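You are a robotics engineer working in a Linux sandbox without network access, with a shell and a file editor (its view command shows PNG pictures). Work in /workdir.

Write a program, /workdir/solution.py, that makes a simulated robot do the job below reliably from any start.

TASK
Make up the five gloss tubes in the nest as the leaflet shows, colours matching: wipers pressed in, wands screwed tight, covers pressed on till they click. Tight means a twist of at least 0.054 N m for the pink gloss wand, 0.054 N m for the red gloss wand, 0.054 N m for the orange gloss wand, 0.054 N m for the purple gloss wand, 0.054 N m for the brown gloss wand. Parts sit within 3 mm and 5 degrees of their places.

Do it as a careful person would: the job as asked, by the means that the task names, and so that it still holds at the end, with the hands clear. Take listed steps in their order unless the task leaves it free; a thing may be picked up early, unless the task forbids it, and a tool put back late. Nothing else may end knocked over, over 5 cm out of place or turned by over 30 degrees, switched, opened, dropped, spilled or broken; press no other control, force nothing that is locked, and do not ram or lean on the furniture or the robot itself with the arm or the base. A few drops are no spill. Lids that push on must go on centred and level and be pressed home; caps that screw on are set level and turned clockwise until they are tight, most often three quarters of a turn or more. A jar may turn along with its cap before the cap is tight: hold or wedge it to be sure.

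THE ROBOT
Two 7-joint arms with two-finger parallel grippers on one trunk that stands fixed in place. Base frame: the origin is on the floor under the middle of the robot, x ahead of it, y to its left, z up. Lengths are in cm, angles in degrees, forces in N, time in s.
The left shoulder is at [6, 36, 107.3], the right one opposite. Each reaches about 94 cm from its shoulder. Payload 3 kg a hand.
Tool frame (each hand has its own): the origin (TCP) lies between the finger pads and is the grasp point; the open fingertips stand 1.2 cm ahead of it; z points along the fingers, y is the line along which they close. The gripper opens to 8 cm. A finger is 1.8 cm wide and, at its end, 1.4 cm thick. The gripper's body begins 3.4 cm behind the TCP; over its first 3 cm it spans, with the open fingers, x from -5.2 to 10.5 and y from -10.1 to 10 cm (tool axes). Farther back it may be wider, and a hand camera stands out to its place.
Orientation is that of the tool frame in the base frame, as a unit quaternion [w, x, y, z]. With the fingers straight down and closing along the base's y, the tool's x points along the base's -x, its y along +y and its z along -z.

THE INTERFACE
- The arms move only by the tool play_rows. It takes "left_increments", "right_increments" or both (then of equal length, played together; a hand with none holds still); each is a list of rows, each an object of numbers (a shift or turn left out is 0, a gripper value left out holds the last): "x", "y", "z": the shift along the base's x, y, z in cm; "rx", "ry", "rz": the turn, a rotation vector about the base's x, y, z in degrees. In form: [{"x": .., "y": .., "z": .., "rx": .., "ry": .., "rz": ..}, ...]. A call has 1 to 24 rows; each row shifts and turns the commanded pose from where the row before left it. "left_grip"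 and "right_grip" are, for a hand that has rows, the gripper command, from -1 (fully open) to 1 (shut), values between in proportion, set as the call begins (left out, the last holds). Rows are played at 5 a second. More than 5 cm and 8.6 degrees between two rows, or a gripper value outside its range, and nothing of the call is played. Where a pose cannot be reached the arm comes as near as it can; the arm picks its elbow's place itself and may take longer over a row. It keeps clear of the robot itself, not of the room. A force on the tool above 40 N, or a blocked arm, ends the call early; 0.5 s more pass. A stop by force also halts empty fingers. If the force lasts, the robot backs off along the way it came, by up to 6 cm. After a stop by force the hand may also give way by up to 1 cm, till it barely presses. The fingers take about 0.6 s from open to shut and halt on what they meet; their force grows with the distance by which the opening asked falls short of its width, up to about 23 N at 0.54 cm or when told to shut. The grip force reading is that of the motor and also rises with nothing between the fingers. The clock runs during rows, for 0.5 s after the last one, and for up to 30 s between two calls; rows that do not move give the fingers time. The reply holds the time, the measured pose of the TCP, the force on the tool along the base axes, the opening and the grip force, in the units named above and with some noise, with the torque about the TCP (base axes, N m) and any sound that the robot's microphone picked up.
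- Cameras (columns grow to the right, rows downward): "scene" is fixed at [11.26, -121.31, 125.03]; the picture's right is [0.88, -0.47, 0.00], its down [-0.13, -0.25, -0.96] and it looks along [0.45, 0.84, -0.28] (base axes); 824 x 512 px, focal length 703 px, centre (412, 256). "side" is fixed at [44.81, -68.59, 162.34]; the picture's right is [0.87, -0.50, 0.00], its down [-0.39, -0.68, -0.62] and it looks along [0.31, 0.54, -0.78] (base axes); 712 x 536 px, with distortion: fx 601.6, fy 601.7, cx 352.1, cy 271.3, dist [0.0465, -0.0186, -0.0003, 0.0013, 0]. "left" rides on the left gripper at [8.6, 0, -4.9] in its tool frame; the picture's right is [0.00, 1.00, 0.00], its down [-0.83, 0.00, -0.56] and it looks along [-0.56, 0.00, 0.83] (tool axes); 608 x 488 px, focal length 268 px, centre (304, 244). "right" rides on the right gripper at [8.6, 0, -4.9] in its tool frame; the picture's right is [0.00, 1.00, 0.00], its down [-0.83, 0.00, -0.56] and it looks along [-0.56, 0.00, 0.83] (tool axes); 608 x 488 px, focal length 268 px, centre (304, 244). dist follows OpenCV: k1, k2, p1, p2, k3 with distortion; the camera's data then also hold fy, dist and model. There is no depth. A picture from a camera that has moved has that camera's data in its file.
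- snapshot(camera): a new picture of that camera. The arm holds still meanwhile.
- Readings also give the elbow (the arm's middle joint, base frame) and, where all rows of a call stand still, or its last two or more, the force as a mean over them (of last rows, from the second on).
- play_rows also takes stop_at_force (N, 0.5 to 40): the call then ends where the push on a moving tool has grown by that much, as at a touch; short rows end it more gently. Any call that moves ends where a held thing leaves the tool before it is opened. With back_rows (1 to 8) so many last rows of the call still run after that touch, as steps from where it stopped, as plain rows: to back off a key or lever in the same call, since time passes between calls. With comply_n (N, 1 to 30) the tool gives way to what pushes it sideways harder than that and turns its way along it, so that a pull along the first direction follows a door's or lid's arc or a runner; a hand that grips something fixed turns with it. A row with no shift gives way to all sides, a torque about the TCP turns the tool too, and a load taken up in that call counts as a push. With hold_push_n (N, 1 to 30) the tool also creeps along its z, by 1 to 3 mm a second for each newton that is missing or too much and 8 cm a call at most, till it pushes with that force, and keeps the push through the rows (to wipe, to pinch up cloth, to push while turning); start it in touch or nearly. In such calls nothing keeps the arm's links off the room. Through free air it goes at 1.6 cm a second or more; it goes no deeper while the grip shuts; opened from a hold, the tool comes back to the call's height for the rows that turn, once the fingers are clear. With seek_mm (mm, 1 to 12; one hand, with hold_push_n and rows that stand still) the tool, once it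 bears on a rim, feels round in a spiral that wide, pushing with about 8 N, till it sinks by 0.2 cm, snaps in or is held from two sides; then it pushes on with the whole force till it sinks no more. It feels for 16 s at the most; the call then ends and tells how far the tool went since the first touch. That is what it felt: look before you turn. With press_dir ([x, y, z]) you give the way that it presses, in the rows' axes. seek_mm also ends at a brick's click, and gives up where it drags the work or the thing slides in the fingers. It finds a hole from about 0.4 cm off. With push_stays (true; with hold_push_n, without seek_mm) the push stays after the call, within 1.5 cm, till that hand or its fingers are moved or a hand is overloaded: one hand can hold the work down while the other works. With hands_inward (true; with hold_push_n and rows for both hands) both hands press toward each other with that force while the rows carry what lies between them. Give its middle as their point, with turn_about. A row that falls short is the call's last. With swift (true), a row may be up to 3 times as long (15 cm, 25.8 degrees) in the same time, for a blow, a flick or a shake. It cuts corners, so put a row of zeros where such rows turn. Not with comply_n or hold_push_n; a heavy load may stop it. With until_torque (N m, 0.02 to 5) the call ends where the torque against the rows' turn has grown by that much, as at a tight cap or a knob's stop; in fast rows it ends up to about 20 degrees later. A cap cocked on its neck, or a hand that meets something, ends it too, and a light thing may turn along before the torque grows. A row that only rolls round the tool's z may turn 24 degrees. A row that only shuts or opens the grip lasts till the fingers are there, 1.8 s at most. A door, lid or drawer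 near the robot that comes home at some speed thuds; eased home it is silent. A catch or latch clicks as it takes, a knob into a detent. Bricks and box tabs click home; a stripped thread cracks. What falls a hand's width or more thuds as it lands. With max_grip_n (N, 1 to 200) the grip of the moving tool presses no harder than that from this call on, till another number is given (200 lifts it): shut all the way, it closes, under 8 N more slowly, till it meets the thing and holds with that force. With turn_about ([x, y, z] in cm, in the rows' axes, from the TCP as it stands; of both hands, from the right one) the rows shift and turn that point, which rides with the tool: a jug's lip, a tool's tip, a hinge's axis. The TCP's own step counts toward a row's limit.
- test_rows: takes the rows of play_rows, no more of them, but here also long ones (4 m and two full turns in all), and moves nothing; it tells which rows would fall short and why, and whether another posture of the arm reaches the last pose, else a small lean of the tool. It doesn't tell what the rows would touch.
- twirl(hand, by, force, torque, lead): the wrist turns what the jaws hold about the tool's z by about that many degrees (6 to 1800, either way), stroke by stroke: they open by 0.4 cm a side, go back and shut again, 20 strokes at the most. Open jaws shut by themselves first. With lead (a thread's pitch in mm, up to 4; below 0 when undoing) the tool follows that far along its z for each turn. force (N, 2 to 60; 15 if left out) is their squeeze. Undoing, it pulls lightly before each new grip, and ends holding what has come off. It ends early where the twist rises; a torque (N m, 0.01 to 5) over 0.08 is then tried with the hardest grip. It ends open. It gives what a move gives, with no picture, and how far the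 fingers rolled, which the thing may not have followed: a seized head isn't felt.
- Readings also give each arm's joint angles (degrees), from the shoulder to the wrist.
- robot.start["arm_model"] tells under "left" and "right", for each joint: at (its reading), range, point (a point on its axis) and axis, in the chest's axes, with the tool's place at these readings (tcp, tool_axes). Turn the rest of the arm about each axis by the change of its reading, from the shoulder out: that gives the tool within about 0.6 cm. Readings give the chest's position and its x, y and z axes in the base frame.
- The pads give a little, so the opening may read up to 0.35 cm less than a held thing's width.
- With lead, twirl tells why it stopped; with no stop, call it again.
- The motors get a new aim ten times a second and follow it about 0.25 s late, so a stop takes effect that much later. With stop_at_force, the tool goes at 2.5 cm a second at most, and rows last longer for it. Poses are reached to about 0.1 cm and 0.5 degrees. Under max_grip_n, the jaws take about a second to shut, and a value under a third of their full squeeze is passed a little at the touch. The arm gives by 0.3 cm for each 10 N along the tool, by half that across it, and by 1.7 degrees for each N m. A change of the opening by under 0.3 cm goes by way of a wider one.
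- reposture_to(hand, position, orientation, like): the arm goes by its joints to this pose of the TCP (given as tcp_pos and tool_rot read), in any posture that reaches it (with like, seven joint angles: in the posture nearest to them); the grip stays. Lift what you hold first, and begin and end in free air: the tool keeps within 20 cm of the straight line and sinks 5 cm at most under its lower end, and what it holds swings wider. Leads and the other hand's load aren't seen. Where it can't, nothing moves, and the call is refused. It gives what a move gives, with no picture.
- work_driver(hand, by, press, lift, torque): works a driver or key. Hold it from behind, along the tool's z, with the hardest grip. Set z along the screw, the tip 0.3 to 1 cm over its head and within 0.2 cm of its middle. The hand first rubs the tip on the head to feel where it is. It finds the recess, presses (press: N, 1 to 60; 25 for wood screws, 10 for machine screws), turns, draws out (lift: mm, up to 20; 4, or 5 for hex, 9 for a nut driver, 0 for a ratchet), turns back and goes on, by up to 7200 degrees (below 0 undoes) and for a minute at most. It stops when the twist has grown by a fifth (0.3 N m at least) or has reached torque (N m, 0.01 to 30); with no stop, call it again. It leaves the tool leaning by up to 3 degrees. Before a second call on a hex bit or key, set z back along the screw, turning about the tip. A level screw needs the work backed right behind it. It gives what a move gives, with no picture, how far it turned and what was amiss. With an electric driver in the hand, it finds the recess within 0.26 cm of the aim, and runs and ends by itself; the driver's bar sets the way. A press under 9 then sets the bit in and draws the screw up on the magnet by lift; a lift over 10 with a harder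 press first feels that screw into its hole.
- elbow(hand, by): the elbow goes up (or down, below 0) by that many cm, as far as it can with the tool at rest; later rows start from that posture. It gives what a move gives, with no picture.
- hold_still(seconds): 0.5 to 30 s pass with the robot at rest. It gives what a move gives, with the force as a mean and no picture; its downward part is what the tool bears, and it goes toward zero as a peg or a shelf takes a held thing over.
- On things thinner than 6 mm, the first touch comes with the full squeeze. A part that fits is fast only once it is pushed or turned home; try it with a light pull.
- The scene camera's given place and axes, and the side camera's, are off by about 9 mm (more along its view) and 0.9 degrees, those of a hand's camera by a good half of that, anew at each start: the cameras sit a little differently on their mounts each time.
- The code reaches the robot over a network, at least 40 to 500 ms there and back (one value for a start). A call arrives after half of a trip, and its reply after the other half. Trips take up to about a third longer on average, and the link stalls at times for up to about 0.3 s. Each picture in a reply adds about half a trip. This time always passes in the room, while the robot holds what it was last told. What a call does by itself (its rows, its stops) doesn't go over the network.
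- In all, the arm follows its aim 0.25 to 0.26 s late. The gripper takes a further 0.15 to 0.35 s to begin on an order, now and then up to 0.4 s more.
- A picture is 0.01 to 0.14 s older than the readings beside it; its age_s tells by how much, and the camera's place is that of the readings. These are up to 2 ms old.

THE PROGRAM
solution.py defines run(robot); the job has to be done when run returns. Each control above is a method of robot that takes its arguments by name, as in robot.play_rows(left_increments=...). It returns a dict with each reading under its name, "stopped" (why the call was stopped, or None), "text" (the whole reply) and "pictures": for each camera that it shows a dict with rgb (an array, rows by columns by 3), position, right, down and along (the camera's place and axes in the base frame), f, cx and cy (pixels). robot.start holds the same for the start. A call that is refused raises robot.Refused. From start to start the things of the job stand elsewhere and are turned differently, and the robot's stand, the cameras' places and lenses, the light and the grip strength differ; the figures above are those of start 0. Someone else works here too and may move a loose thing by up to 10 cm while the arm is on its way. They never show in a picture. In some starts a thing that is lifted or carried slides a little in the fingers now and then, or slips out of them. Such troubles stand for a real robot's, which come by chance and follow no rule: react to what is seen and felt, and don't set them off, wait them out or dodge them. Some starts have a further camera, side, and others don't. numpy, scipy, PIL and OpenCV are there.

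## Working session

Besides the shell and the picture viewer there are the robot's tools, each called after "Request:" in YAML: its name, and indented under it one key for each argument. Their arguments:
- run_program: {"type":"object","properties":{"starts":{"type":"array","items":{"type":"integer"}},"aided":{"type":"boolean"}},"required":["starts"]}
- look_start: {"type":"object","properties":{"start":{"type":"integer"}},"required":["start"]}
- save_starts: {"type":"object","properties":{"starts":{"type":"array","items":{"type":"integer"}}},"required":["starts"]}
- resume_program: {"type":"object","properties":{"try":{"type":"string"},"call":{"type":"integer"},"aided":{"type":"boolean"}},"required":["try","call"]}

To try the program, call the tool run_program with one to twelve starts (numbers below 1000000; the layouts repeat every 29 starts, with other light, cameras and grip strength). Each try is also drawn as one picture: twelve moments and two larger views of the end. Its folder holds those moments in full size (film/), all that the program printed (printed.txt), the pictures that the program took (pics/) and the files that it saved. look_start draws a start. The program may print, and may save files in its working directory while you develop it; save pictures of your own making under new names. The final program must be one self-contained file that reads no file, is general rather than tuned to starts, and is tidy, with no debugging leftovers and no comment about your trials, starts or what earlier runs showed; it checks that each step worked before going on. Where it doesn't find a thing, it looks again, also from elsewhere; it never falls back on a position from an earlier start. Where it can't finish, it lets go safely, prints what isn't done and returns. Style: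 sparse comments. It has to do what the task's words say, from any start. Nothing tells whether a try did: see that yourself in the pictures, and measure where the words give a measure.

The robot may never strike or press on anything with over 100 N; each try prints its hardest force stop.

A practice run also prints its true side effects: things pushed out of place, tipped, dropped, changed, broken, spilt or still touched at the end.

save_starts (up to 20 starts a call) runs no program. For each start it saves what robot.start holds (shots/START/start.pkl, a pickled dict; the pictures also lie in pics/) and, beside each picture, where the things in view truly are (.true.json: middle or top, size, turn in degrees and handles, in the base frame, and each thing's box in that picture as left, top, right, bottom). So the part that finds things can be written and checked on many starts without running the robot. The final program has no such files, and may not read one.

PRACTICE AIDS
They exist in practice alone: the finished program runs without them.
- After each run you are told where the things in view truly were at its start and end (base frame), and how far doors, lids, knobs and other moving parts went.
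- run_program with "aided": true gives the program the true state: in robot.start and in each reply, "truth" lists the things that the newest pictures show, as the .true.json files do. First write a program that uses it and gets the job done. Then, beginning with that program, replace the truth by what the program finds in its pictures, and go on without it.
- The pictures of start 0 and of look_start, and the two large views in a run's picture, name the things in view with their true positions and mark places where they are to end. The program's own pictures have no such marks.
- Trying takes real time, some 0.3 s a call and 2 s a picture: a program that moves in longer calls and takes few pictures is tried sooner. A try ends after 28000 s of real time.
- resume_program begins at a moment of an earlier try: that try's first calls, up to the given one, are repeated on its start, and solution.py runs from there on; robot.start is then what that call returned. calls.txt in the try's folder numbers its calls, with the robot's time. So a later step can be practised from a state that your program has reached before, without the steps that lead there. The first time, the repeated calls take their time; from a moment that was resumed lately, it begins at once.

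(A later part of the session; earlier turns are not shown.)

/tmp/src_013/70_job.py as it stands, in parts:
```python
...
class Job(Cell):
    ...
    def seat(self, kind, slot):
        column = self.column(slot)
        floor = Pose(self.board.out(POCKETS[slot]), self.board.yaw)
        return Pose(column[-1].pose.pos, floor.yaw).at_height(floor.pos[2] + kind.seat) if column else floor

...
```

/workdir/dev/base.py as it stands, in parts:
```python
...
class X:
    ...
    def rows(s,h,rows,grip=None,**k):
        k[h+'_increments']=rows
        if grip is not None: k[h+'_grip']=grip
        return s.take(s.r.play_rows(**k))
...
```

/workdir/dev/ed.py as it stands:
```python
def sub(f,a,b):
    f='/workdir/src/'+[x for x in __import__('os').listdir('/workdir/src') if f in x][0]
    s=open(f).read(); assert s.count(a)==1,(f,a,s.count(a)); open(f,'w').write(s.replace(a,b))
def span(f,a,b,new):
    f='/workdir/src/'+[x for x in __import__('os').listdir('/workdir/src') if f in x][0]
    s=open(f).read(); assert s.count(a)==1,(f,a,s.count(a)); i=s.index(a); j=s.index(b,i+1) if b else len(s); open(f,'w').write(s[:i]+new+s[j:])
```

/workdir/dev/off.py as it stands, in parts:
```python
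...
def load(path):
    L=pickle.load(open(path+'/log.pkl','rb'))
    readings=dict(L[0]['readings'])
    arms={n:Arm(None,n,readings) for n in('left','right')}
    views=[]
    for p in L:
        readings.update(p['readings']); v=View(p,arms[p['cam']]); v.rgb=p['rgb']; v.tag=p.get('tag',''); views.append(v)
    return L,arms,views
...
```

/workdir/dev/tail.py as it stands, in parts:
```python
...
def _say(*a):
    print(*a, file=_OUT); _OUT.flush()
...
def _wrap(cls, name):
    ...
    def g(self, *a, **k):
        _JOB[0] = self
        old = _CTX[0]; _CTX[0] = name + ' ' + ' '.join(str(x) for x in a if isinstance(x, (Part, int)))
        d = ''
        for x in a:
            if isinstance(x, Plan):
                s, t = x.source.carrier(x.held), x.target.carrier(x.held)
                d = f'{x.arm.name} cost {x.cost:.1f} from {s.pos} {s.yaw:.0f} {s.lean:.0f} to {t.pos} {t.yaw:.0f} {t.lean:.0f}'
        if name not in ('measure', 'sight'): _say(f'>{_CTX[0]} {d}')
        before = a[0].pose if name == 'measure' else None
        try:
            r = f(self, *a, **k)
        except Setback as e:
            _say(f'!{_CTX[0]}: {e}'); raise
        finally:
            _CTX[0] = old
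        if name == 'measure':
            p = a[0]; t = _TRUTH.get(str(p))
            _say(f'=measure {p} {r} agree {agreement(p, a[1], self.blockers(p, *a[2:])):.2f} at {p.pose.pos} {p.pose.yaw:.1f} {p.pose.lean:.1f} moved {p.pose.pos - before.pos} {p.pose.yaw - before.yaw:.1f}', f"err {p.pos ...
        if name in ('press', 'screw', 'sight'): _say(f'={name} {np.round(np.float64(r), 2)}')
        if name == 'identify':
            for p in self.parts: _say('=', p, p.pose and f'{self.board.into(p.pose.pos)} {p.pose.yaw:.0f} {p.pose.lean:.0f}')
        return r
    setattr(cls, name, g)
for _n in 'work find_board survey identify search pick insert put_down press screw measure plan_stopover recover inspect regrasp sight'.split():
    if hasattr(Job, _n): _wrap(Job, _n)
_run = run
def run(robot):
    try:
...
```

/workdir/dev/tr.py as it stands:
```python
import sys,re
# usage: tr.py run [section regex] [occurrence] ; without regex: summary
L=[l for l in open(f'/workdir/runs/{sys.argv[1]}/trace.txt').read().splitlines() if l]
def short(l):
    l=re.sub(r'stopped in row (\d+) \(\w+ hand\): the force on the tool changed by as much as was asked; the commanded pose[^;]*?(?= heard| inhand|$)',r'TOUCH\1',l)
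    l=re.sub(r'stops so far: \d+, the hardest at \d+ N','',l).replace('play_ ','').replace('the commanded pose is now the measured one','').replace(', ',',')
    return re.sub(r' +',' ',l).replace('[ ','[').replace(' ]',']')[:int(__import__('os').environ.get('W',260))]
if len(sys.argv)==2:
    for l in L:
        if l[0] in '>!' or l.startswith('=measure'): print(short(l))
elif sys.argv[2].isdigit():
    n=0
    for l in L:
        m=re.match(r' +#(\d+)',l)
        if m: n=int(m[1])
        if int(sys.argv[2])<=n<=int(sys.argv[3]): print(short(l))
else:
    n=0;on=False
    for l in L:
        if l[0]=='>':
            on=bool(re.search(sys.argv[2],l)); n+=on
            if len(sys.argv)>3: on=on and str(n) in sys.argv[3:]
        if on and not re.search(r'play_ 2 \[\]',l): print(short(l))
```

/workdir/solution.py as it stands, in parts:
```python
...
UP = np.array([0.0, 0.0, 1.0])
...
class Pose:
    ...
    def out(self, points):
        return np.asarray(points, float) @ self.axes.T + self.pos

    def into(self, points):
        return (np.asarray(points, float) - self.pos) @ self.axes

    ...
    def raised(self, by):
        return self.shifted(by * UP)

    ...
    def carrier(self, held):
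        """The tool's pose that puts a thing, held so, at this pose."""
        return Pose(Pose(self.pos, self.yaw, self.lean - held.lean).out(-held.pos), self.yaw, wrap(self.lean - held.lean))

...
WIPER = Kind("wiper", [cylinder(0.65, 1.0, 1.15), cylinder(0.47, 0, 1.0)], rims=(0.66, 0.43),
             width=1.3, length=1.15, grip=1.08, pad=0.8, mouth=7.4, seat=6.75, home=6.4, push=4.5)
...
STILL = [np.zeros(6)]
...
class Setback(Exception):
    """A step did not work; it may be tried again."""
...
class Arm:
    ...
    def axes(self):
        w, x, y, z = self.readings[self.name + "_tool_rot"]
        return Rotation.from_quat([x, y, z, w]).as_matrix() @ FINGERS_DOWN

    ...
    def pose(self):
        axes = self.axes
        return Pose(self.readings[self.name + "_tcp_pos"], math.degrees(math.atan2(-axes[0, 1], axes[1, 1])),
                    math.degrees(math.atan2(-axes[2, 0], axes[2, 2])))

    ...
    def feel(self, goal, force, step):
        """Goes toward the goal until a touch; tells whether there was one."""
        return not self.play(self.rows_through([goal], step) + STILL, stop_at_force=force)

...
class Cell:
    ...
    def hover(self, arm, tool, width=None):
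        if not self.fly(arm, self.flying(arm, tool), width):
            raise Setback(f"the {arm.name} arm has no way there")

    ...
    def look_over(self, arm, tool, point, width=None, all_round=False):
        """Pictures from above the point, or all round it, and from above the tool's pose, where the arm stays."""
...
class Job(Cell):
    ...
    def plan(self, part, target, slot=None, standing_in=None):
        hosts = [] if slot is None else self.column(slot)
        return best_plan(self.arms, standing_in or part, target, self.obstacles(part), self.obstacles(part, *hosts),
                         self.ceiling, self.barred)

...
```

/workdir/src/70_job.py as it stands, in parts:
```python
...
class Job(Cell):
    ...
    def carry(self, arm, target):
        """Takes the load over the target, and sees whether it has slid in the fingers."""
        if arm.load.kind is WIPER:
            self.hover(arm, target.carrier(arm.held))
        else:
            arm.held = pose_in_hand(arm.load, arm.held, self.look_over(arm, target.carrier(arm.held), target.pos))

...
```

```bash
cd /workdir && cat src/50_plan.py && sed -n 1,150p src/70_job.py
```

```text
# ---------------------------------------------------------------- choosing grasps

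@dataclass
class Plan:
    cost: float
    arm: Arm
    held: Pose  # the part in the tool's frame
    source: Pose  # the part's poses, written with the tool's yaw
    target: Pose
    opening: float
    skew: float = 0.0  # the poses are turned by this much from the true ones

    @property
    def tools(self):
        return self.source.carrier(self.held), self.target.carrier(self.held)


def facings(kind, pose):
    """The same pose, written with each yaw at which the fingers can close on the part."""
    if not pose.plumb:
        return [pose, Pose(pose.pos, pose.yaw + 180, -pose.lean)]
    return [Pose(pose.pos, pose.yaw + turn, pose.lean) for turn in range(0, 360, 90 if kind is TUBE else 15)]


def facing_like(kind, pose, yaw):
    return min(facings(kind, pose), key=lambda facing: abs(wrap(facing.yaw - yaw)))


def holds(kind, lean):
    """Ways to hold a part that leans so, with their costs: mid-pad, or near a corner to clear the ground."""
    grip = kind.length - kind.grip if abs(lean) > 150 and kind is not WAND else kind.grip
    for tool_lean in (0, 10, -10, 20, -20, 28, -28, 36, -36, 45, -45, 54):
        for across in (0.0, 0.4, -0.4):
            point = (across, 0, -max(kind.pad + 0.1, 0.65) if across else -kind.pad)
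            slant = wrap(lean - tool_lean)
            yield abs(across) * 2, Pose(Pose(point, 0, slant).out(-grip * UP), 0, slant)


def best_plan(arms, part, target, opening, around_source, around_target, ceiling):
    """The cheapest way to take the part to the target in one grasp, or None."""
    kind = part.kind

    def options(arm, poses, held):
        found = []
        for pose in poses:
            tool = pose.carrier(held)
            if abs(tool.lean) < (47 if kind is WIPER else 62) and not arm.is_barred(tool):
                strain = max(arm.strain(tool.at_height(z)) for z in np.linspace(tool.pos[2], ceiling + kind.length, 3))
                found.append((abs(tool.lean) / 12 + (tool.lean / 45) ** 4 + strain, pose))
        return sorted((option for option in found if option[0] < math.inf), key=lambda option: option[0])

    def cheapest(found, held, obstacles):
        least, choice = math.inf, None
        for cost, pose in found:
            if cost < least:
                cost += crowding(pose.carrier(held), opening, obstacles)
                if cost < least:
                    least, choice = cost, pose
        return least, choice

    candidates = []
    sources, targets = facings(kind, part.pose), facings(kind, target)
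    for arm, lean in itertools.product(arms, {source.lean for source in sources}):
        for cost, held in holds(kind, lean):
            picks = options(arm, [source for source in sources if source.lean == lean], held)
            places = picks and options(arm, targets, held)
            if places:
                candidates.append((cost + picks[0][0] + places[0][0], cost, arm, held, picks, places))
    best = Plan(math.inf, None, None, None, None, opening)
    for bound, cost, arm, held, picks, places in sorted(candidates, key=lambda candidate: candidate[0]):
        if bound < best.cost and crowding(ORIGIN, opening, replace(part, pose=held).boxes()) < math.inf:
            pick_cost, source = cheapest(picks, held, around_source)
            place_cost, place = cheapest(places, held, around_target) if source else (math.inf, None)
            if cost + pick_cost + place_cost < best.cost:
                best = Plan(cost + pick_cost + place_cost, arm, held, source, place, opening)
    return best if best.arm else None


# ---------------------------------------------------------------- the job

NUDGES = [(0, 0)] * 3 + [(0.1, 0), (-0.1, 0), (0, 0.1), (0, -0.1), (0.22, 0), (-0.22, 0), (0.36, 0), (-0.36, 0)]
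TIGHT_NM = 0.054
SKEWS = (0, 20, -20, 40, -40, 60, -60, 90)
TRIES = 4
CLEAR = 0.15  # a place to put a part down is planned this far above the board
GIVE = 0.07  # how far the hand backs off after a touch


class Job(Cell):
    def place(self, slot, height):
        return Pose(self.board.out(POCKETS[slot]) + height * UP, self.board.yaw)

    def spares(self, kind, slot):
        colour = "white" if kind is WIPER else list(COLOURS)[slot]
        return [part for part in self.others() if part.kind is kind and part.colour == colour and part.slot is None]

    def plan(self, part, target, slot=None, source=None, skew=0):
        """The best single grasp; with a skew, the jaws open wide and pinch the part at that angle."""
        before, after = (replace(part, pose=pose).turned(skew) for pose in (source or part.pose, target))
        opening, around = (part.kind.width + 2, self.obstacles()) if skew else (part.kind.width + JAW_GAP, self.obstacles(part))
        plan = best_plan(self.arms, before, after.pose, opening, around, self.obstacles(part, *self.column(slot)), self.ceiling)
        return plan and replace(plan, skew=skew)

    def free_places(self, part, yaw, lean):
        """Poses with this yaw and lean in which the part has room on the board."""
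        raised = [box for box in self.obstacles(part) if box.corners()[:, 2].max() > self.board.pos[2] + 0.1]
        turned = part.centred((0, 0, 0), yaw, lean).pose
        turned = turned.raised(CLEAR - turned.out(np.concatenate(part.kind.solids + [[(0, 0, 0)]]))[:, 2].min())
        axis = turned.out(np.linspace(0, part.kind.length, 5)[:, None] * UP)
        for xs, ys in itertools.product(((-11, -9, -7), (10, 12)), ((-4, 0, 4), (-14, -11, -8), (8, 11, 14))):
            spots = self.board.out([(x, y, 0) for x in xs for y in ys])
            room = np.min([box.distance(spots[:, None] + axis) for box in raised], (0, 2))
            if room.max() > 2.2:
                yield turned.shifted(spots[room.argmax()])

    def plan_stopover(self, part, slot, skew):
        """A way to put the part down where one grasp can fit it, or at least where it is easier to take."""
        kind, lean = part.kind, part.pose.lean
        if not self.plan(part, part.pose, skew=skew):
            return None
        if skew:
            leans = {lean: lean}  # as it is let go, and as it settles
        elif abs(lean) > 150:
            leans = {abs(lean) - 65: 90}
        elif kind is WIPER:
            leans = {max(abs(lean) - 65, 0): 0}
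        else:
            leans = {rest: rest for rest in [0] * (kind is not WAND) + [90] * (abs(lean) > 25 or kind is WAND)}
        best, least = None, math.inf
        for let_go, settled in leans.items():
            for heading in range(0, 360, 45) if let_go else (0,):
                for stop in self.free_places(part, self.board.yaw + heading, let_go):
                    rest = Pose(stop.pos - CLEAR * UP, stop.yaw, settled)
                    direct = self.plan(part, self.place(slot, kind.seat), slot, rest)
                    onward = direct or (skew or abs(lean) > 150) and self.plan(part, rest, source=rest)
                    cost = onward.cost + 20 * (not direct) if onward else math.inf
                    first = cost < least and self.plan(part, stop, skew=skew)
                    if first and first.cost + cost < least:
                        best, least = first, first.cost + cost
        return best

    def choose(self, kind, slot, skews):
        """A part for the slot, a plan that the arm can follow, and whether that ends in the slot."""
        if not self.spares(kind, slot):
            raise Setback("it was not found")
        for _ in range(12):
            plans = [(self.plan(part, self.place(slot, kind.seat), slot), part) for part in self.spares(kind, slot)]
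            direct, part = min(plans, key=lambda pair: pair[0].cost if pair[0] else math.inf)
            plan = direct or next(filter(None, (self.plan_stopover(part, slot, skew) for skew in skews)), None)
            if not plan:
                break
            self.make_room(plan.arm)
            beyond = [tool for tool in plan.tools if not self.route(plan.arm, tool)]
            if not beyond:
                return part, plan, bool(direct)
            plan.arm.barred += beyond
        raise Setback("no hand can get at it")

    def measure(self, part, views):
        """Corrects the part's pose from close pictures; tells whether they show it there."""
        blockers = self.blockers(part)
        fit = fit_part(part, views, blockers, freedom_of(part), (min(0.35, part.kind.length / 5), 0.15, 0.08, 0.08))
        seen = agreement(fit, views, blockers) > SEEN and np.linalg.norm(fit.middle - part.middle) < 0.8
        part.pose = fit.pose if seen else None
        return seen

    def pick(self, part, plan):
        arm, kind = plan.arm, part.kind
        if not self.measure(part, self.look_over(arm, plan.tools[0], part.middle, plan.opening, not part.pose.plumb)):
            raise Setback("it is no longer where it was")
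        source, part.pose = facing_like(kind, part.turned(plan.skew).pose, plan.source.yaw), None
        tool = source.carrier(plan.held)
        arm.move(tool.at_height(arm.pose.pos[2]))
        if arm.feel(tool.raised(0.6), 5, 0.5) or arm.feel(tool, 5, 0.2) and arm.pose.pos[2] > tool.pos[2] + 0.25:
            arm.barred.append(tool)
            raise Setback("the fingers met something")
        arm.grasp(kind.squeeze)
        if not kind.width - 0.5 < arm.opening < plan.opening - JAW_GAP + 0.15:
            arm.jaws(plan.opening + 0.3)
            raise Setback("the fingers did not close on it")
        part.pose = source
        arm.load, arm.held = part, Pose(arm.pose.into(source.pos) * (1, 0, 1), 0, source.lean - arm.pose.lean)
        arm.move(tool.raised(1.2), step=0.4)
        arm.move(self.flying(arm, tool), step=1.5)

    def carry(self, arm, target):
        """Takes the load over the target, and sees whether it has slid in the fingers."""
        if arm.load.kind is WIPER:
            self.hover(arm, target.carrier(arm.held))
        else:
            arm.held = pose_in_hand(arm.load, arm.held, self.look_over(arm, target.carrier(arm.held), target.pos))

    def let_go(self, arm):
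        part, arm.load = arm.load, None
        part.pose = arm.pose.carrying(arm.held)
        arm.jaws(max(part.kind.width, arm.opening) + JAW_GAP)
        self.rise(arm)

    def put_down(self, arm, target):
        self.carry(arm, target)
        part, tool = arm.load, target.carrier(arm.held)
        if arm.feel(tool.raised(1.5), 4, 0.4):
            raise Setback("the place to put it down is taken")
        arm.feel(tool.raised(-0.5), 2.5, 0.1)
        self.let_go(arm)
        part.pose = target.raised(-CLEAR)

    def insert(self, part, slot, plan):
        arm, kind, seat = plan.arm, part.kind, plan.target
        depth = kind.mouth - kind.seat
        self.carry(arm, seat)
        for nudge in NUDGES:
            tool = Pose(seat.out((*nudge, 0)), seat.yaw).carrier(arm.held)
            stages = [(depth + 0.8, 0.5), (depth + 0.3, 0.2), (depth - 0.5, 0.1)] + [(0.4, 0.3)] * (depth > 1) + [(-0.3, 0.1)]
            touched = any(arm.feel(tool.raised(height), kind.push, step) for height, step in stages)
            last = depth + 0.05
            while touched and 0.2 < arm.pose.pos[2] - tool.pos[2] < last - 0.1:
                last = arm.pose.pos[2] - tool.pos[2]
                touched = arm.feel(arm.pose.at_height(tool.pos[2] - 0.3), 1.4 * kind.push, 0.15)
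            if arm.pose.pos[2] - tool.pos[2] < min(0.4 * depth, 0.8):
                self.let_go(arm)
                part.pose, part.slot = self.place(slot, kind.seat), slot
                return
            arm.move(arm.pose.at_height(max(arm.pose.pos[2], tool.pos[2] + depth) + 0.7), step=0.5)
        raise Setback("it would not go in")
```

```bash
cd /workdir && python - <<'E'
exec(open('/workdir/dev/ed.py').read())
span('70_','    def carry','    def let_go','')
sub('70_','''        self.carry(arm, target)
        part, tool = arm.load, target.carrier(arm.held)
        if arm.feel(tool.raised(1.5), 4, 0.4):''','''        part, tool = arm.load, target.carrier(arm.held)
        self.hover(arm, tool)
        if arm.feel(tool.raised(1.8), 4, 0.4):''')
sub('70_','''        self.carry(arm, seat)
''','''        if kind is WIPER:
            self.hover(arm, seat.carrier(arm.held))
        else:
            arm.held = pose_in_hand(part, arm.held, self.look_over(arm, seat.carrier(arm.held), seat.pos))
''')
s=open('/workdir/dev/tail.py').read()
s=s.replace("        if name == 'measure':\n","        if name == 'measure' and r:\n")
s=s.replace("d = f'{x.arm.name} cost {x.cost:.1f}","d = f'{x.arm.name} skew {x.skew} cost {x.cost:.1f}")
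s=s.replace("recover inspect regrasp sight","put_back inspect choose fasten")
s=s.replace("if name not in ('measure', 'sight')","if name not in ('measure', 'choose', 'fasten')")
s=s.replace("            for p in self.parts: _say('=', p,","            for p in lost: _say('=', p,")
s=s.replace("        try:\n            r = f(self","        lost = [p for p in self.parts if not p.pose]\n        try:\n            r = f(self")
s=s.replace("_run = run\n","""_pih = pose_in_hand
def pose_in_hand(part, held, views):
    r = _pih(part, held, views)
    if r is not held: _say(f'!SLID {part} {held.into(r.pos)} {r.lean - held.lean:.1f}')
    return r
_run = run
""")
open('/workdir/dev/tail.py','w').write(s)
E
cat > dev/force_tail.py <<'E'
_RNG, _TODO, _DROP = [None], [], [False]
_ins = Job.insert
def _insert(self, part, slot, plan):
    key = next((t for t in _TODO if t[1:] == (part.kind.name, slot)), None)
    if key:
        _TODO.remove(key); _say(f'!FORCED {key}')
        if key[0] == 'drop': _DROP[0] = True
        else:
            a, k, rng = plan.arm, part.kind, _RNG[0]; l = a.held.lean + rng.normal() * 6
            a.held = Pose(Pose(a.held.out(k.grip * UP) + a.pose.axes[2] * rng.uniform(.3, 1), 0, l).out(-k.grip * UP), 0, l)
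    return _ins(self, part, slot, plan)
Job.insert = _insert
_play = Arm.play
def _p(self, rows, width=None, **o):
    if _DROP[0] and self.load and len(rows) > 4:
        _DROP[0] = False; k = int(_RNG[0].integers(0, len(rows) - 3))
        if k: _play(self, rows[:k])
        self.load.pose, self.load = None, None
        _play(self, rows[k:k + 4] + STILL, 3.5)
        raise Setback('dropped on purpose')
    return _play(self, rows, width, **o)
Arm.play = _p
_run2 = run
def run(robot):
    rng = _RNG[0] = np.random.default_rng(int(abs(robot.start['left_tcp_pos'][0]) * 100))
    _TODO.extend(('drop', 'wiper', int(s)) for s in rng.choice(5, 2, replace=False))
    for k in ('tube', 'wand', 'cover'):
        a, b = rng.choice(5, 2, replace=False)
        _TODO.append(('slide', k, int(b)))
        if rng.random() < .7: _TODO.append(('drop', k, int(a)))
    _run2(robot)
E
cat src/*.py dev/tail.py dev/force_tail.py > solution.py; python -c "import solution"; python -m pyflakes solution.py 2>&1 | head
```

```text
python3.13: No module named pyflakes
```

Request:
run_program:
  starts: [31,32,33,86]
  aided: true

```text
start 31: the program ran to its end; ended at 2358 s after 1264 calls; force stops 0; side effects: none; picture: runs/019_start31/film.png
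truly, at the start (base frame, cm): pink gloss tube middle [61.2, 4.0, 79.6], turned -121.0 degrees; red gloss tube middle [81.3, 15.5, 79.6], turned 165.0 degrees; orange gloss tube middle [61.7, 35.6, 78.7], turned 30.0 degrees; purple gloss tube middle [84.2, 0.6, 79.6], turned 125.0 degrees; brown gloss tube middle [60.8, 12.3, 79.6], turned -117.0 degrees; wiper middle [60.5, 28.5, 77.7], turned 90.0 degrees; pink gloss wand middle [75.5, -22.5, 80.2], turned 90.0 degrees; pink cover middle [57.9, -16.1, 77.6], turned 59.0 degrees; wiper middle [65.5, 28.5, 77.7], turned 90.0 degrees; red gloss wand middle [60.5, -22.5, 80.2], turned 90.0 degrees; red cover middle [61.7, -10.2, 77.6], turned 123.0 degrees; wiper middle [70.5, 28.5, 77.7], turned 90.0 degrees; orange gloss wand middle [80.5, -22.5, 80.2], turned 90.0 degrees; orange cover middle [80.7, -9.1, 77.6], turned 145.0 degrees; wiper middle [75.5, 28.5, 77.7], turned 90.0 degrees; purple gloss wand middle [65.5, -22.5, 80.2], turned 90.0 degrees
truly, at the end (base frame, cm): pink gloss tube middle [72.5, 9.0, 80.4], turned 180.0 degrees; red gloss tube middle [72.5, 4.0, 80.4], turned -180.0 degrees; orange gloss tube middle [72.5, -1.0, 80.4], turned 0.0 degrees; purple gloss tube middle [72.5, -6.0, 80.4], turned 90.0 degrees; brown gloss tube middle [72.5, -11.0, 80.4], turned -90.0 degrees; wiper middle [72.5, -6.0, 83.7], turned 106.0 degrees; pink gloss wand middle [72.5, 9.0, 81.2], turned 75.0 degrees; pink cover middle [72.5, 9.0, 84.6], turned 29.0 degrees; wiper middle [72.5, -1.0, 83.7], turned 112.0 degrees; red gloss wand middle [60.5, -22.5, 80.2], turned 90.0 degrees; red cover middle [61.7, -10.2, 77.6], turned 124.0 degrees; wiper middle [80.6, -4.8, 76.4], turned 140.0 degrees; orange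 gloss wand middle [79.7, -4.0, 76.8], turned 172.0 degrees; orange cover middle [80.7, -9.1, 77.6], turned 145.0 degrees; wiper middle [72.5, 9.0, 83.7], turned 119.0 degrees; purple gloss wand middle [72.5, -6.0, 81.2], turned 124.0 degrees
purple wiper: dropped on purpose
red wiper: dropped on purpose
red wiper: it slipped out of the fingers
red wiper: no hand can get at it
red wiper: no hand can get at it
orange wand: dropped on purpose
orange wand: no hand can get at it
orange wand: no hand can get at it
orange wand: no hand can get at it
Not done: pink tube, red wiper, red wand, red cover, orange wand, orange cover.
fast 31244 cpu 110

start 32: the program ran to its end; ended at 2371 s after 1557 calls; force stops 0; side effects: none; picture: runs/019_start32/film.png
truly, at the start (base frame, cm): pink gloss tube middle [74.3, 13.9, 79.6], turned -85.0 degrees; red gloss tube middle [54.8, 33.2, 78.7], turned 48.0 degrees; orange gloss tube middle [53.2, -14.0, 79.6], turned 69.0 degrees; purple gloss tube middle [46.1, 5.9, 79.6], turned 31.0 degrees; brown gloss tube middle [67.5, 31.4, 78.7], turned 67.0 degrees; wiper middle [50.5, 23.5, 77.7], turned 90.0 degrees; pink gloss wand middle [65.5, -27.5, 80.2], turned 90.0 degrees; pink cover middle [42.3, -21.5, 76.7], turned 32.0 degrees; wiper middle [55.5, 23.5, 77.7], turned 90.0 degrees; red gloss wand middle [50.5, -27.5, 80.2], turned 90.0 degrees; red cover middle [66.2, -31.9, 77.6], turned -80.0 degrees; wiper middle [60.5, 23.5, 77.7], turned 90.0 degrees; orange gloss wand middle [70.5, -27.5, 80.2], turned 90.0 degrees; orange cover middle [55.7, -40.4, 77.6], turned 94.0 degrees; wiper middle [65.5, 23.5, 77.7], turned 90.0 degrees; purple gloss wand middle [55.5, -27.5, 80.2], turned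 90.0 degrees
truly, at the end (base frame, cm): pink gloss tube middle [62.5, 4.0, 80.4], turned 179.0 degrees; red gloss tube middle [56.2, 9.1, 76.9], turned -107.0 degrees; orange gloss tube middle [62.5, -6.0, 80.4], turned 0.0 degrees; purple gloss tube middle [62.5, -11.0, 80.4], turned 0.0 degrees; brown gloss tube middle [62.5, -16.0, 80.4], turned 0.0 degrees; wiper middle [62.5, -16.0, 83.7], turned 61.0 degrees; pink gloss wand middle [62.5, 4.0, 81.2], turned 104.0 degrees; pink cover middle [62.5, 4.0, 84.6], turned 138.0 degrees; wiper middle [62.5, -11.0, 83.7], turned 129.0 degrees; red gloss wand middle [50.5, -27.5, 80.2], turned 90.0 degrees; red cover middle [66.2, -31.9, 77.6], turned -80.0 degrees; wiper middle [65.0, 9.7, 76.4], turned 7.0 degrees; orange gloss wand middle [62.5, -6.0, 81.2], turned 119.0 degrees; orange cover middle [62.5, -6.0, 84.6], turned 122.0 degrees; wiper middle [62.5, 4.0, 83.7], turned 100.0 degrees; purple gloss wand middle [57.5, -14.1, 76.8], turned 5.0 degrees
orange tube: it slipped out of the fingers
red tube: dropped on purpose
pink tube: it slipped out of the fingers
red tube: the fingers did not close on it
red tube: the fingers did not close on it
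red tube: the fingers did not close on it
orange wiper: dropped on purpose
purple wand: dropped on purpose
purple wand: no hand can get at it
purple wand: no hand can get at it
purple wand: no hand can get at it
brown cover: dropped on purpose
Not done: red tube, red wiper, red wand, red cover, purple wand, purple cover.
fast 40424 cpu 134

start 33: the program ran to its end; ended at 2631 s after 1341 calls; force stops 0; side effects: none; picture: runs/019_start33/film.png
truly, at the start (base frame, cm): pink gloss tube middle [51.9, -16.1, 79.6], turned 131.0 degrees; red gloss tube middle [48.9, -6.8, 79.6], turned -88.0 degrees; orange gloss tube middle [45.1, 12.7, 79.6], turned -99.0 degrees; purple gloss tube middle [52.6, 31.9, 78.7], turned -110.0 degrees; brown gloss tube middle [56.5, -11.0, 79.6], turned -167.0 degrees; wiper middle [50.5, 23.5, 77.7], turned 90.0 degrees; pink gloss wand middle [65.5, -27.5, 80.2], turned 90.0 degrees; pink cover middle [69.7, -8.3, 77.6], turned -10.0 degrees; wiper middle [55.5, 23.5, 77.7], turned 90.0 degrees; red gloss wand middle [50.5, -27.5, 80.2], turned 90.0 degrees; red cover middle [61.9, -45.0, 76.7], turned 115.0 degrees; wiper middle [60.5, 23.5, 77.7], turned 90.0 degrees; orange gloss wand middle [70.5, -27.5, 80.2], turned 90.0 degrees; orange cover middle [77.7, -36.2, 76.7], turned 99.0 degrees; wiper middle [65.5, 23.5, 77.7], turned 90.0 degrees; purple gloss wand middle [55.5, -27.5, 80.2], turned 90.0 degrees
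truly, at the end (base frame, cm): pink gloss tube middle [62.6, 4.0, 80.4], turned 180.0 degrees; red gloss tube middle [62.5, -1.0, 80.4], turned -91.0 degrees; orange gloss tube middle [62.5, -6.0, 80.4], turned -91.0 degrees; purple gloss tube middle [62.5, -11.0, 80.4], turned 179.0 degrees; brown gloss tube middle [62.5, -16.0, 80.4], turned 0.0 degrees; wiper middle [62.5, -16.0, 83.7], turned 35.0 degrees; pink gloss wand middle [62.6, 4.0, 81.2], turned 105.0 degrees; pink cover middle [62.6, 4.0, 84.6], turned -100.0 degrees; wiper middle [62.5, -11.0, 83.7], turned 90.0 degrees; red gloss wand middle [62.5, -1.0, 81.2], turned 104.0 degrees; red cover middle [62.5, -1.0, 84.6], turned 146.0 degrees; wiper middle [62.5, -6.0, 83.7], turned 102.0 degrees; orange gloss wand middle [62.5, -6.0, 81.2], turned 119.0 degrees; orange cover middle [62.5, -6.0, 84.6], turned 90.0 degrees; wiper middle [62.5, -1.0, 83.7], turned 115.0 degrees; purple gloss wand middle [62.5, -11.0, 81.2], turned -136.0 degrees
brown tube: dropped on purpose
brown wiper: dropped on purpose
red wiper: dropped on purpose
purple wand: dropped on purpose
orange cover: dropped on purpose
All five tubes are made up.
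fast 44444 cpu 115

start 86: the program ran to its end; ended at 2516 s after 1569 calls; force stops 0; side effects: none; picture: runs/019_start86/film.png
truly, at the start (base frame, cm): pink gloss tube middle [52.1, 20.1, 79.6], turned -177.0 degrees; red gloss tube middle [65.3, 7.2, 79.6], turned -151.0 degrees; orange gloss tube middle [56.7, 27.0, 79.6], turned 152.0 degrees; purple gloss tube middle [48.6, 28.6, 79.6], turned 160.0 degrees; brown gloss tube middle [35.7, -7.6, 79.6], turned 12.0 degrees; wiper middle [40.5, 23.5, 77.7], turned 90.0 degrees; pink gloss wand middle [55.5, -27.5, 80.2], turned 90.0 degrees; pink cover middle [32.8, -30.8, 76.1], turned -90.0 degrees; wiper middle [45.5, 23.5, 77.7], turned 90.0 degrees; red gloss wand middle [40.5, -27.5, 80.2], turned 90.0 degrees; red cover middle [46.2, -5.7, 77.6], turned -46.0 degrees; wiper middle [50.5, 23.5, 77.7], turned 90.0 degrees; orange gloss wand middle [60.5, -27.5, 80.2], turned 90.0 degrees; orange cover middle [34.5, -43.7, 76.7], turned 177.0 degrees; wiper middle [55.5, 23.5, 77.7], turned 90.0 degrees; purple gloss wand middle [45.5, -27.5, 80.2], turned 90.0 degrees
truly, at the end (base frame, cm): pink gloss tube middle [52.5, 4.0, 80.4], turned 180.0 degrees; red gloss tube middle [52.5, -1.0, 80.4], turned -91.0 degrees; orange gloss tube middle [53.8, -4.8, 80.1], turned 170.0 degrees; purple gloss tube middle [52.5, -11.0, 80.4], turned 90.0 degrees; brown gloss tube middle [52.5, -16.0, 80.4], turned 1.0 degrees; wiper middle [52.5, -11.0, 83.7], turned 77.0 degrees; pink gloss wand middle [52.5, 4.0, 81.2], turned 0.0 degrees; pink cover middle [52.5, 4.0, 84.6], turned -60.0 degrees; wiper middle [52.5, -16.0, 83.7], turned 81.0 degrees; red gloss wand middle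 [52.5, -1.0, 81.2], turned 104.0 degrees; red cover middle [52.5, -1.0, 84.6], turned 162.0 degrees; wiper middle [52.5, -1.0, 83.7], turned 91.0 degrees; orange gloss wand middle [60.5, -27.5, 80.2], turned 90.0 degrees; orange cover middle [34.5, -43.7, 76.7], turned 177.0 degrees; wiper middle [52.5, 4.0, 83.7], turned 105.0 degrees; purple gloss wand middle [52.5, -11.0, 81.2], turned 135.0 degrees
orange tube: dropped on purpose
orange tube: no hand can get at it
orange tube: no hand can get at it
orange tube: no hand can get at it
brown wiper: dropped on purpose
brown wiper: it would not go in
brown wiper: it would not go in
brown wiper: it slipped out of the fingers
pink wand: dropped on purpose
red cover: the fingers did not close on it
Not done: orange tube, orange wiper, orange wand, orange cover, brown wiper, brown wand, brown cover.
fast 44041 cpu 175
```

```bash
cd /workdir && W=150 python dev/tr.py 019_start32 | grep -v "^>survey\|^>identify\|^>press\|^>screw" | head -52; grep -n "slipped" -B7 runs/019_start32/trace.txt | cut -c1-230 | tr -s ' '
```

```text
>work 
>find_board 
>pick brown tube left skew 0 cost 0.7 from [67.49 31.47 79.84] -22 0 to [62.5 -15.95 81.53] 270 0
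=measure brown tube True agree 0.91 at [67.46 31.43 74.94] -23.3 0.0 moved [-0.03 -0.04 -0.] -1.4 err [-0.04 0.03 -0.06]
>insert brown tube 4 left skew 0 cost 0.7 from [67.49 31.47 79.84] -22 0 to [62.5 -15.95 81.53] 270 0
>pick purple tube left skew 0 cost 0.1 from [46.06 5.94 80.73] 301 0 to [62.5 -10.95 81.53] 270 0
=measure purple tube True agree 0.97 at [46.04 5.92 75.84] 30.2 0.0 moved [-0.02 -0.02 0.] -0.9 err [-0.06 0.02 -0.06]
>insert purple tube 3 left skew 0 cost 0.1 from [46.06 5.94 80.73] 301 0 to [62.5 -10.95 81.53] 270 0
>pick orange tube left skew 0 cost 0.2 from [53.2 -13.98 80.76] -21 0 to [62.5 -5.95 81.53] 270 0
=measure orange tube True agree 0.97 at [53.16 -13.96 75.86] -20.8 0.0 moved [-0.04 0.02 0.] 0.0 err [-0.04 0.04 -0.04]
!pick orange tube: it slipped out of the fingers
>search 
>pick red tube left skew 0 cost 0.1 from [54.76 33.27 79.84] 321 0 to [62.49 -0.95 81.53] 270 0
=measure red tube True agree 0.94 at [54.75 33.24 74.94] 47.7 0.0 moved [-0.02 -0.02 -0.] -3.6 err [-0.05 0.04 -0.06]
!FORCED ('drop','tube',1)
>insert red tube 1 left skew 0 cost 0.1 from [54.76 33.27 79.84] 321 0 to [62.49 -0.95 81.53] 270 0
!MOVED #213 red tube [57.8,18.2,89.0] 0 -> [56.2,9.1,76.9] 90
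!insert red tube 1: dropped on purpose
>search 
>pick pink tube left skew 0 cost 0.2 from [74.3 13.97 80.73] 366 0 to [62.49 4.05 81.53] 270 0
=measure pink tube True agree 0.96 at [74.25 13.94 75.83] 95.2 0.0 moved [-0.04 -0.03 0.] -1.3 err [-0.05 0.04 -0.07]
>insert pink tube 0 left skew 0 cost 0.2 from [74.3 13.97 80.73] 366 0 to [62.49 4.05 81.53] 270 0
!insert pink tube 0: it slipped out of the fingers
>search 
!MOVED #291 pink tube [62.4,-2.8,86.3] 1 -> [62.4,-2.8,82.8] 0
>pick orange tube left skew 0 cost 2.9 from [54.28 -14.33 81.34] -16 10 to [62.5 -6.46 82.1] 270 10
=measure orange tube True agree 0.97 at [53.78 -14.19 75.87] -13.8 0.0 moved [-0.01 0.01 0.] 2.0 err [-0.02 0.01 -0.03]
!FORCED ('slide','tube',2)
>insert orange tube 2 left skew 0 cost 2.9 from [54.28 -14.33 81.34] -16 10 to [62.5 -6.46 82.1] 270 10
!SLID orange tube [0.14 -0.03 -0.36] -2.1
>plan_stopover red tube 1 0 
>plan_stopover red tube 1 20 
>plan_stopover red tube 1 -20 
>plan_stopover red tube 1 40 
>plan_stopover red tube 1 -40 
>plan_stopover red tube 1 60 
>plan_stopover red tube 1 -60 
>plan_stopover red tube 1 90 
>pick red tube left skew 90 cost 4.8 from [58.41 8.99 77.51] -18 0 to [51.05 0.49 77.62] 315 0
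=measure red tube True agree 0.96 at [57.31 12.62 76.8] -108.1 89.7 moved [0.03 -0. -0.06] -0.0 err [-0.04 0. -0.08]
!pick red tube: the fingers did not close on it
>search 
>pick pink tube right skew 0 cost 0.1 from [62.42 -2.74 84.02] 85 0 to [62.49 4.05 81.53] 90 0
=measure pink tube True agree 0.97 at [62.47 -2.75 79.1] -4.9 0.0 moved [0.05 -0. -0.01] 0.5 err [-0.03 0.05 0.]
>insert pink tube 0 right skew 0 cost 0.1 from [62.42 -2.74 84.02] 85 0 to [62.49 4.05 81.53] 90 0
>plan_stopover red tube 1 0 
>plan_stopover red tube 1 20 
>plan_stopover red tube 1 -20 
>plan_stopover red tube 1 40 
>plan_stopover red tube 1 -40 
>plan_stopover red tube 1 60 
>plan_stopover red tube 1 -60 
132- #133 t205.8 l play_ 3 [] [ 53.08 -13.93 86.45] -21.0 0.1 F[0.2, 0.2, 0.4] T-0.03 o2.89 
133- #134 t208.8 l play_ 12 [5] [ 53.17 -13.96 81.48] -21.0 0.1 F[0.9, -0.3, 0.1] T-0.01 o2.89 
134- #135 t210.4 l play_ 5 [5] [ 53.16 -14.03 80.79] -20.5 -0.0 F[-0.4, -0.2, -0.4] T-0.01 o2.89 
135- #136 t213.2 l play_ 6 [7, 1.0] [ 53.16 -14.03 80.8 ] -20.5 -0.0 F[-0.4, -1.1, 0.9] T0.01 o2.01 
136- #137 t215.0 l play_ 6 [200] [ 53.16 -14.03 80.8 ] -20.5 -0.0 F[-0.1, 0.0, 0.5] T0.01 o1.97 
137- #138 t216.6 l play_ 5 [] [ 53.26 -13.94 81.97] -20.5 -0.0 F[-0.4, -0.2, -0.2] T0.03 o1.97 inhand [0.05 0.05 0.07] tilt 0
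138- #139 t218.5 l play_ 8 [] [ 53.14 -13.99 89.31] -20.5 -0.0 F[0.2, 0.0, 0.5] T0.01 o0.01 stopped in row 7 (left hand): the held thing left the tool; the commanded pose is now the measured one inhand [ 0.71 0.03 -8.47] tilt 
139:!pick orange tube: it slipped out of the fingers
--
252- #281 t402.1 l play_ 5 [5] [74.31 13.83 80.75] 4.9 -0.0 F[-0.6, 0.3, 0.9] T-0.01 o2.98 
253- #282 t404.7 l play_ 6 [7, 1.0] [74.31 13.83 80.74] 4.9 -0.0 F[-0.5, 0.2, 0.2] T-0.04 o1.99 
254- #283 t406.5 l play_ 6 [200] [74.31 13.83 80.74] 4.9 -0.0 F[-0.5, 0.3, -0.2] T-0.02 o1.97 
255- #284 t408.3 l play_ 6 [] [74.27 13.88 81.98] 4.8 -0.0 F[0.3, 0.4, 0.0] T0.03 o1.97 inhand [0.08 0.02 0.13] tilt 0
256- #285 t410.5 l play_ 8 [] [74.35 13.96 90.04] 5.3 -0.1 F[-0.7, 0.4, 0.0] T0.03 o1.89 inhand [-0.01 0.04 -2.53] tilt 2
257->insert pink tube 0 left skew 0 cost 0.2 from [74.3 13.97 80.73] 366 0 to [62.49 4.05 81.53] 270 0
258- #287 t414.4 l play_ 16 [] [62.39 -2.83 90.22] -90.1 0.1 F[0.5, 0.1, -0.2] T0.01 o1.33 inhand [ 0.02 0.01 -2.71] tilt 1
259:!insert pink tube 0: it slipped out of the fingers
```

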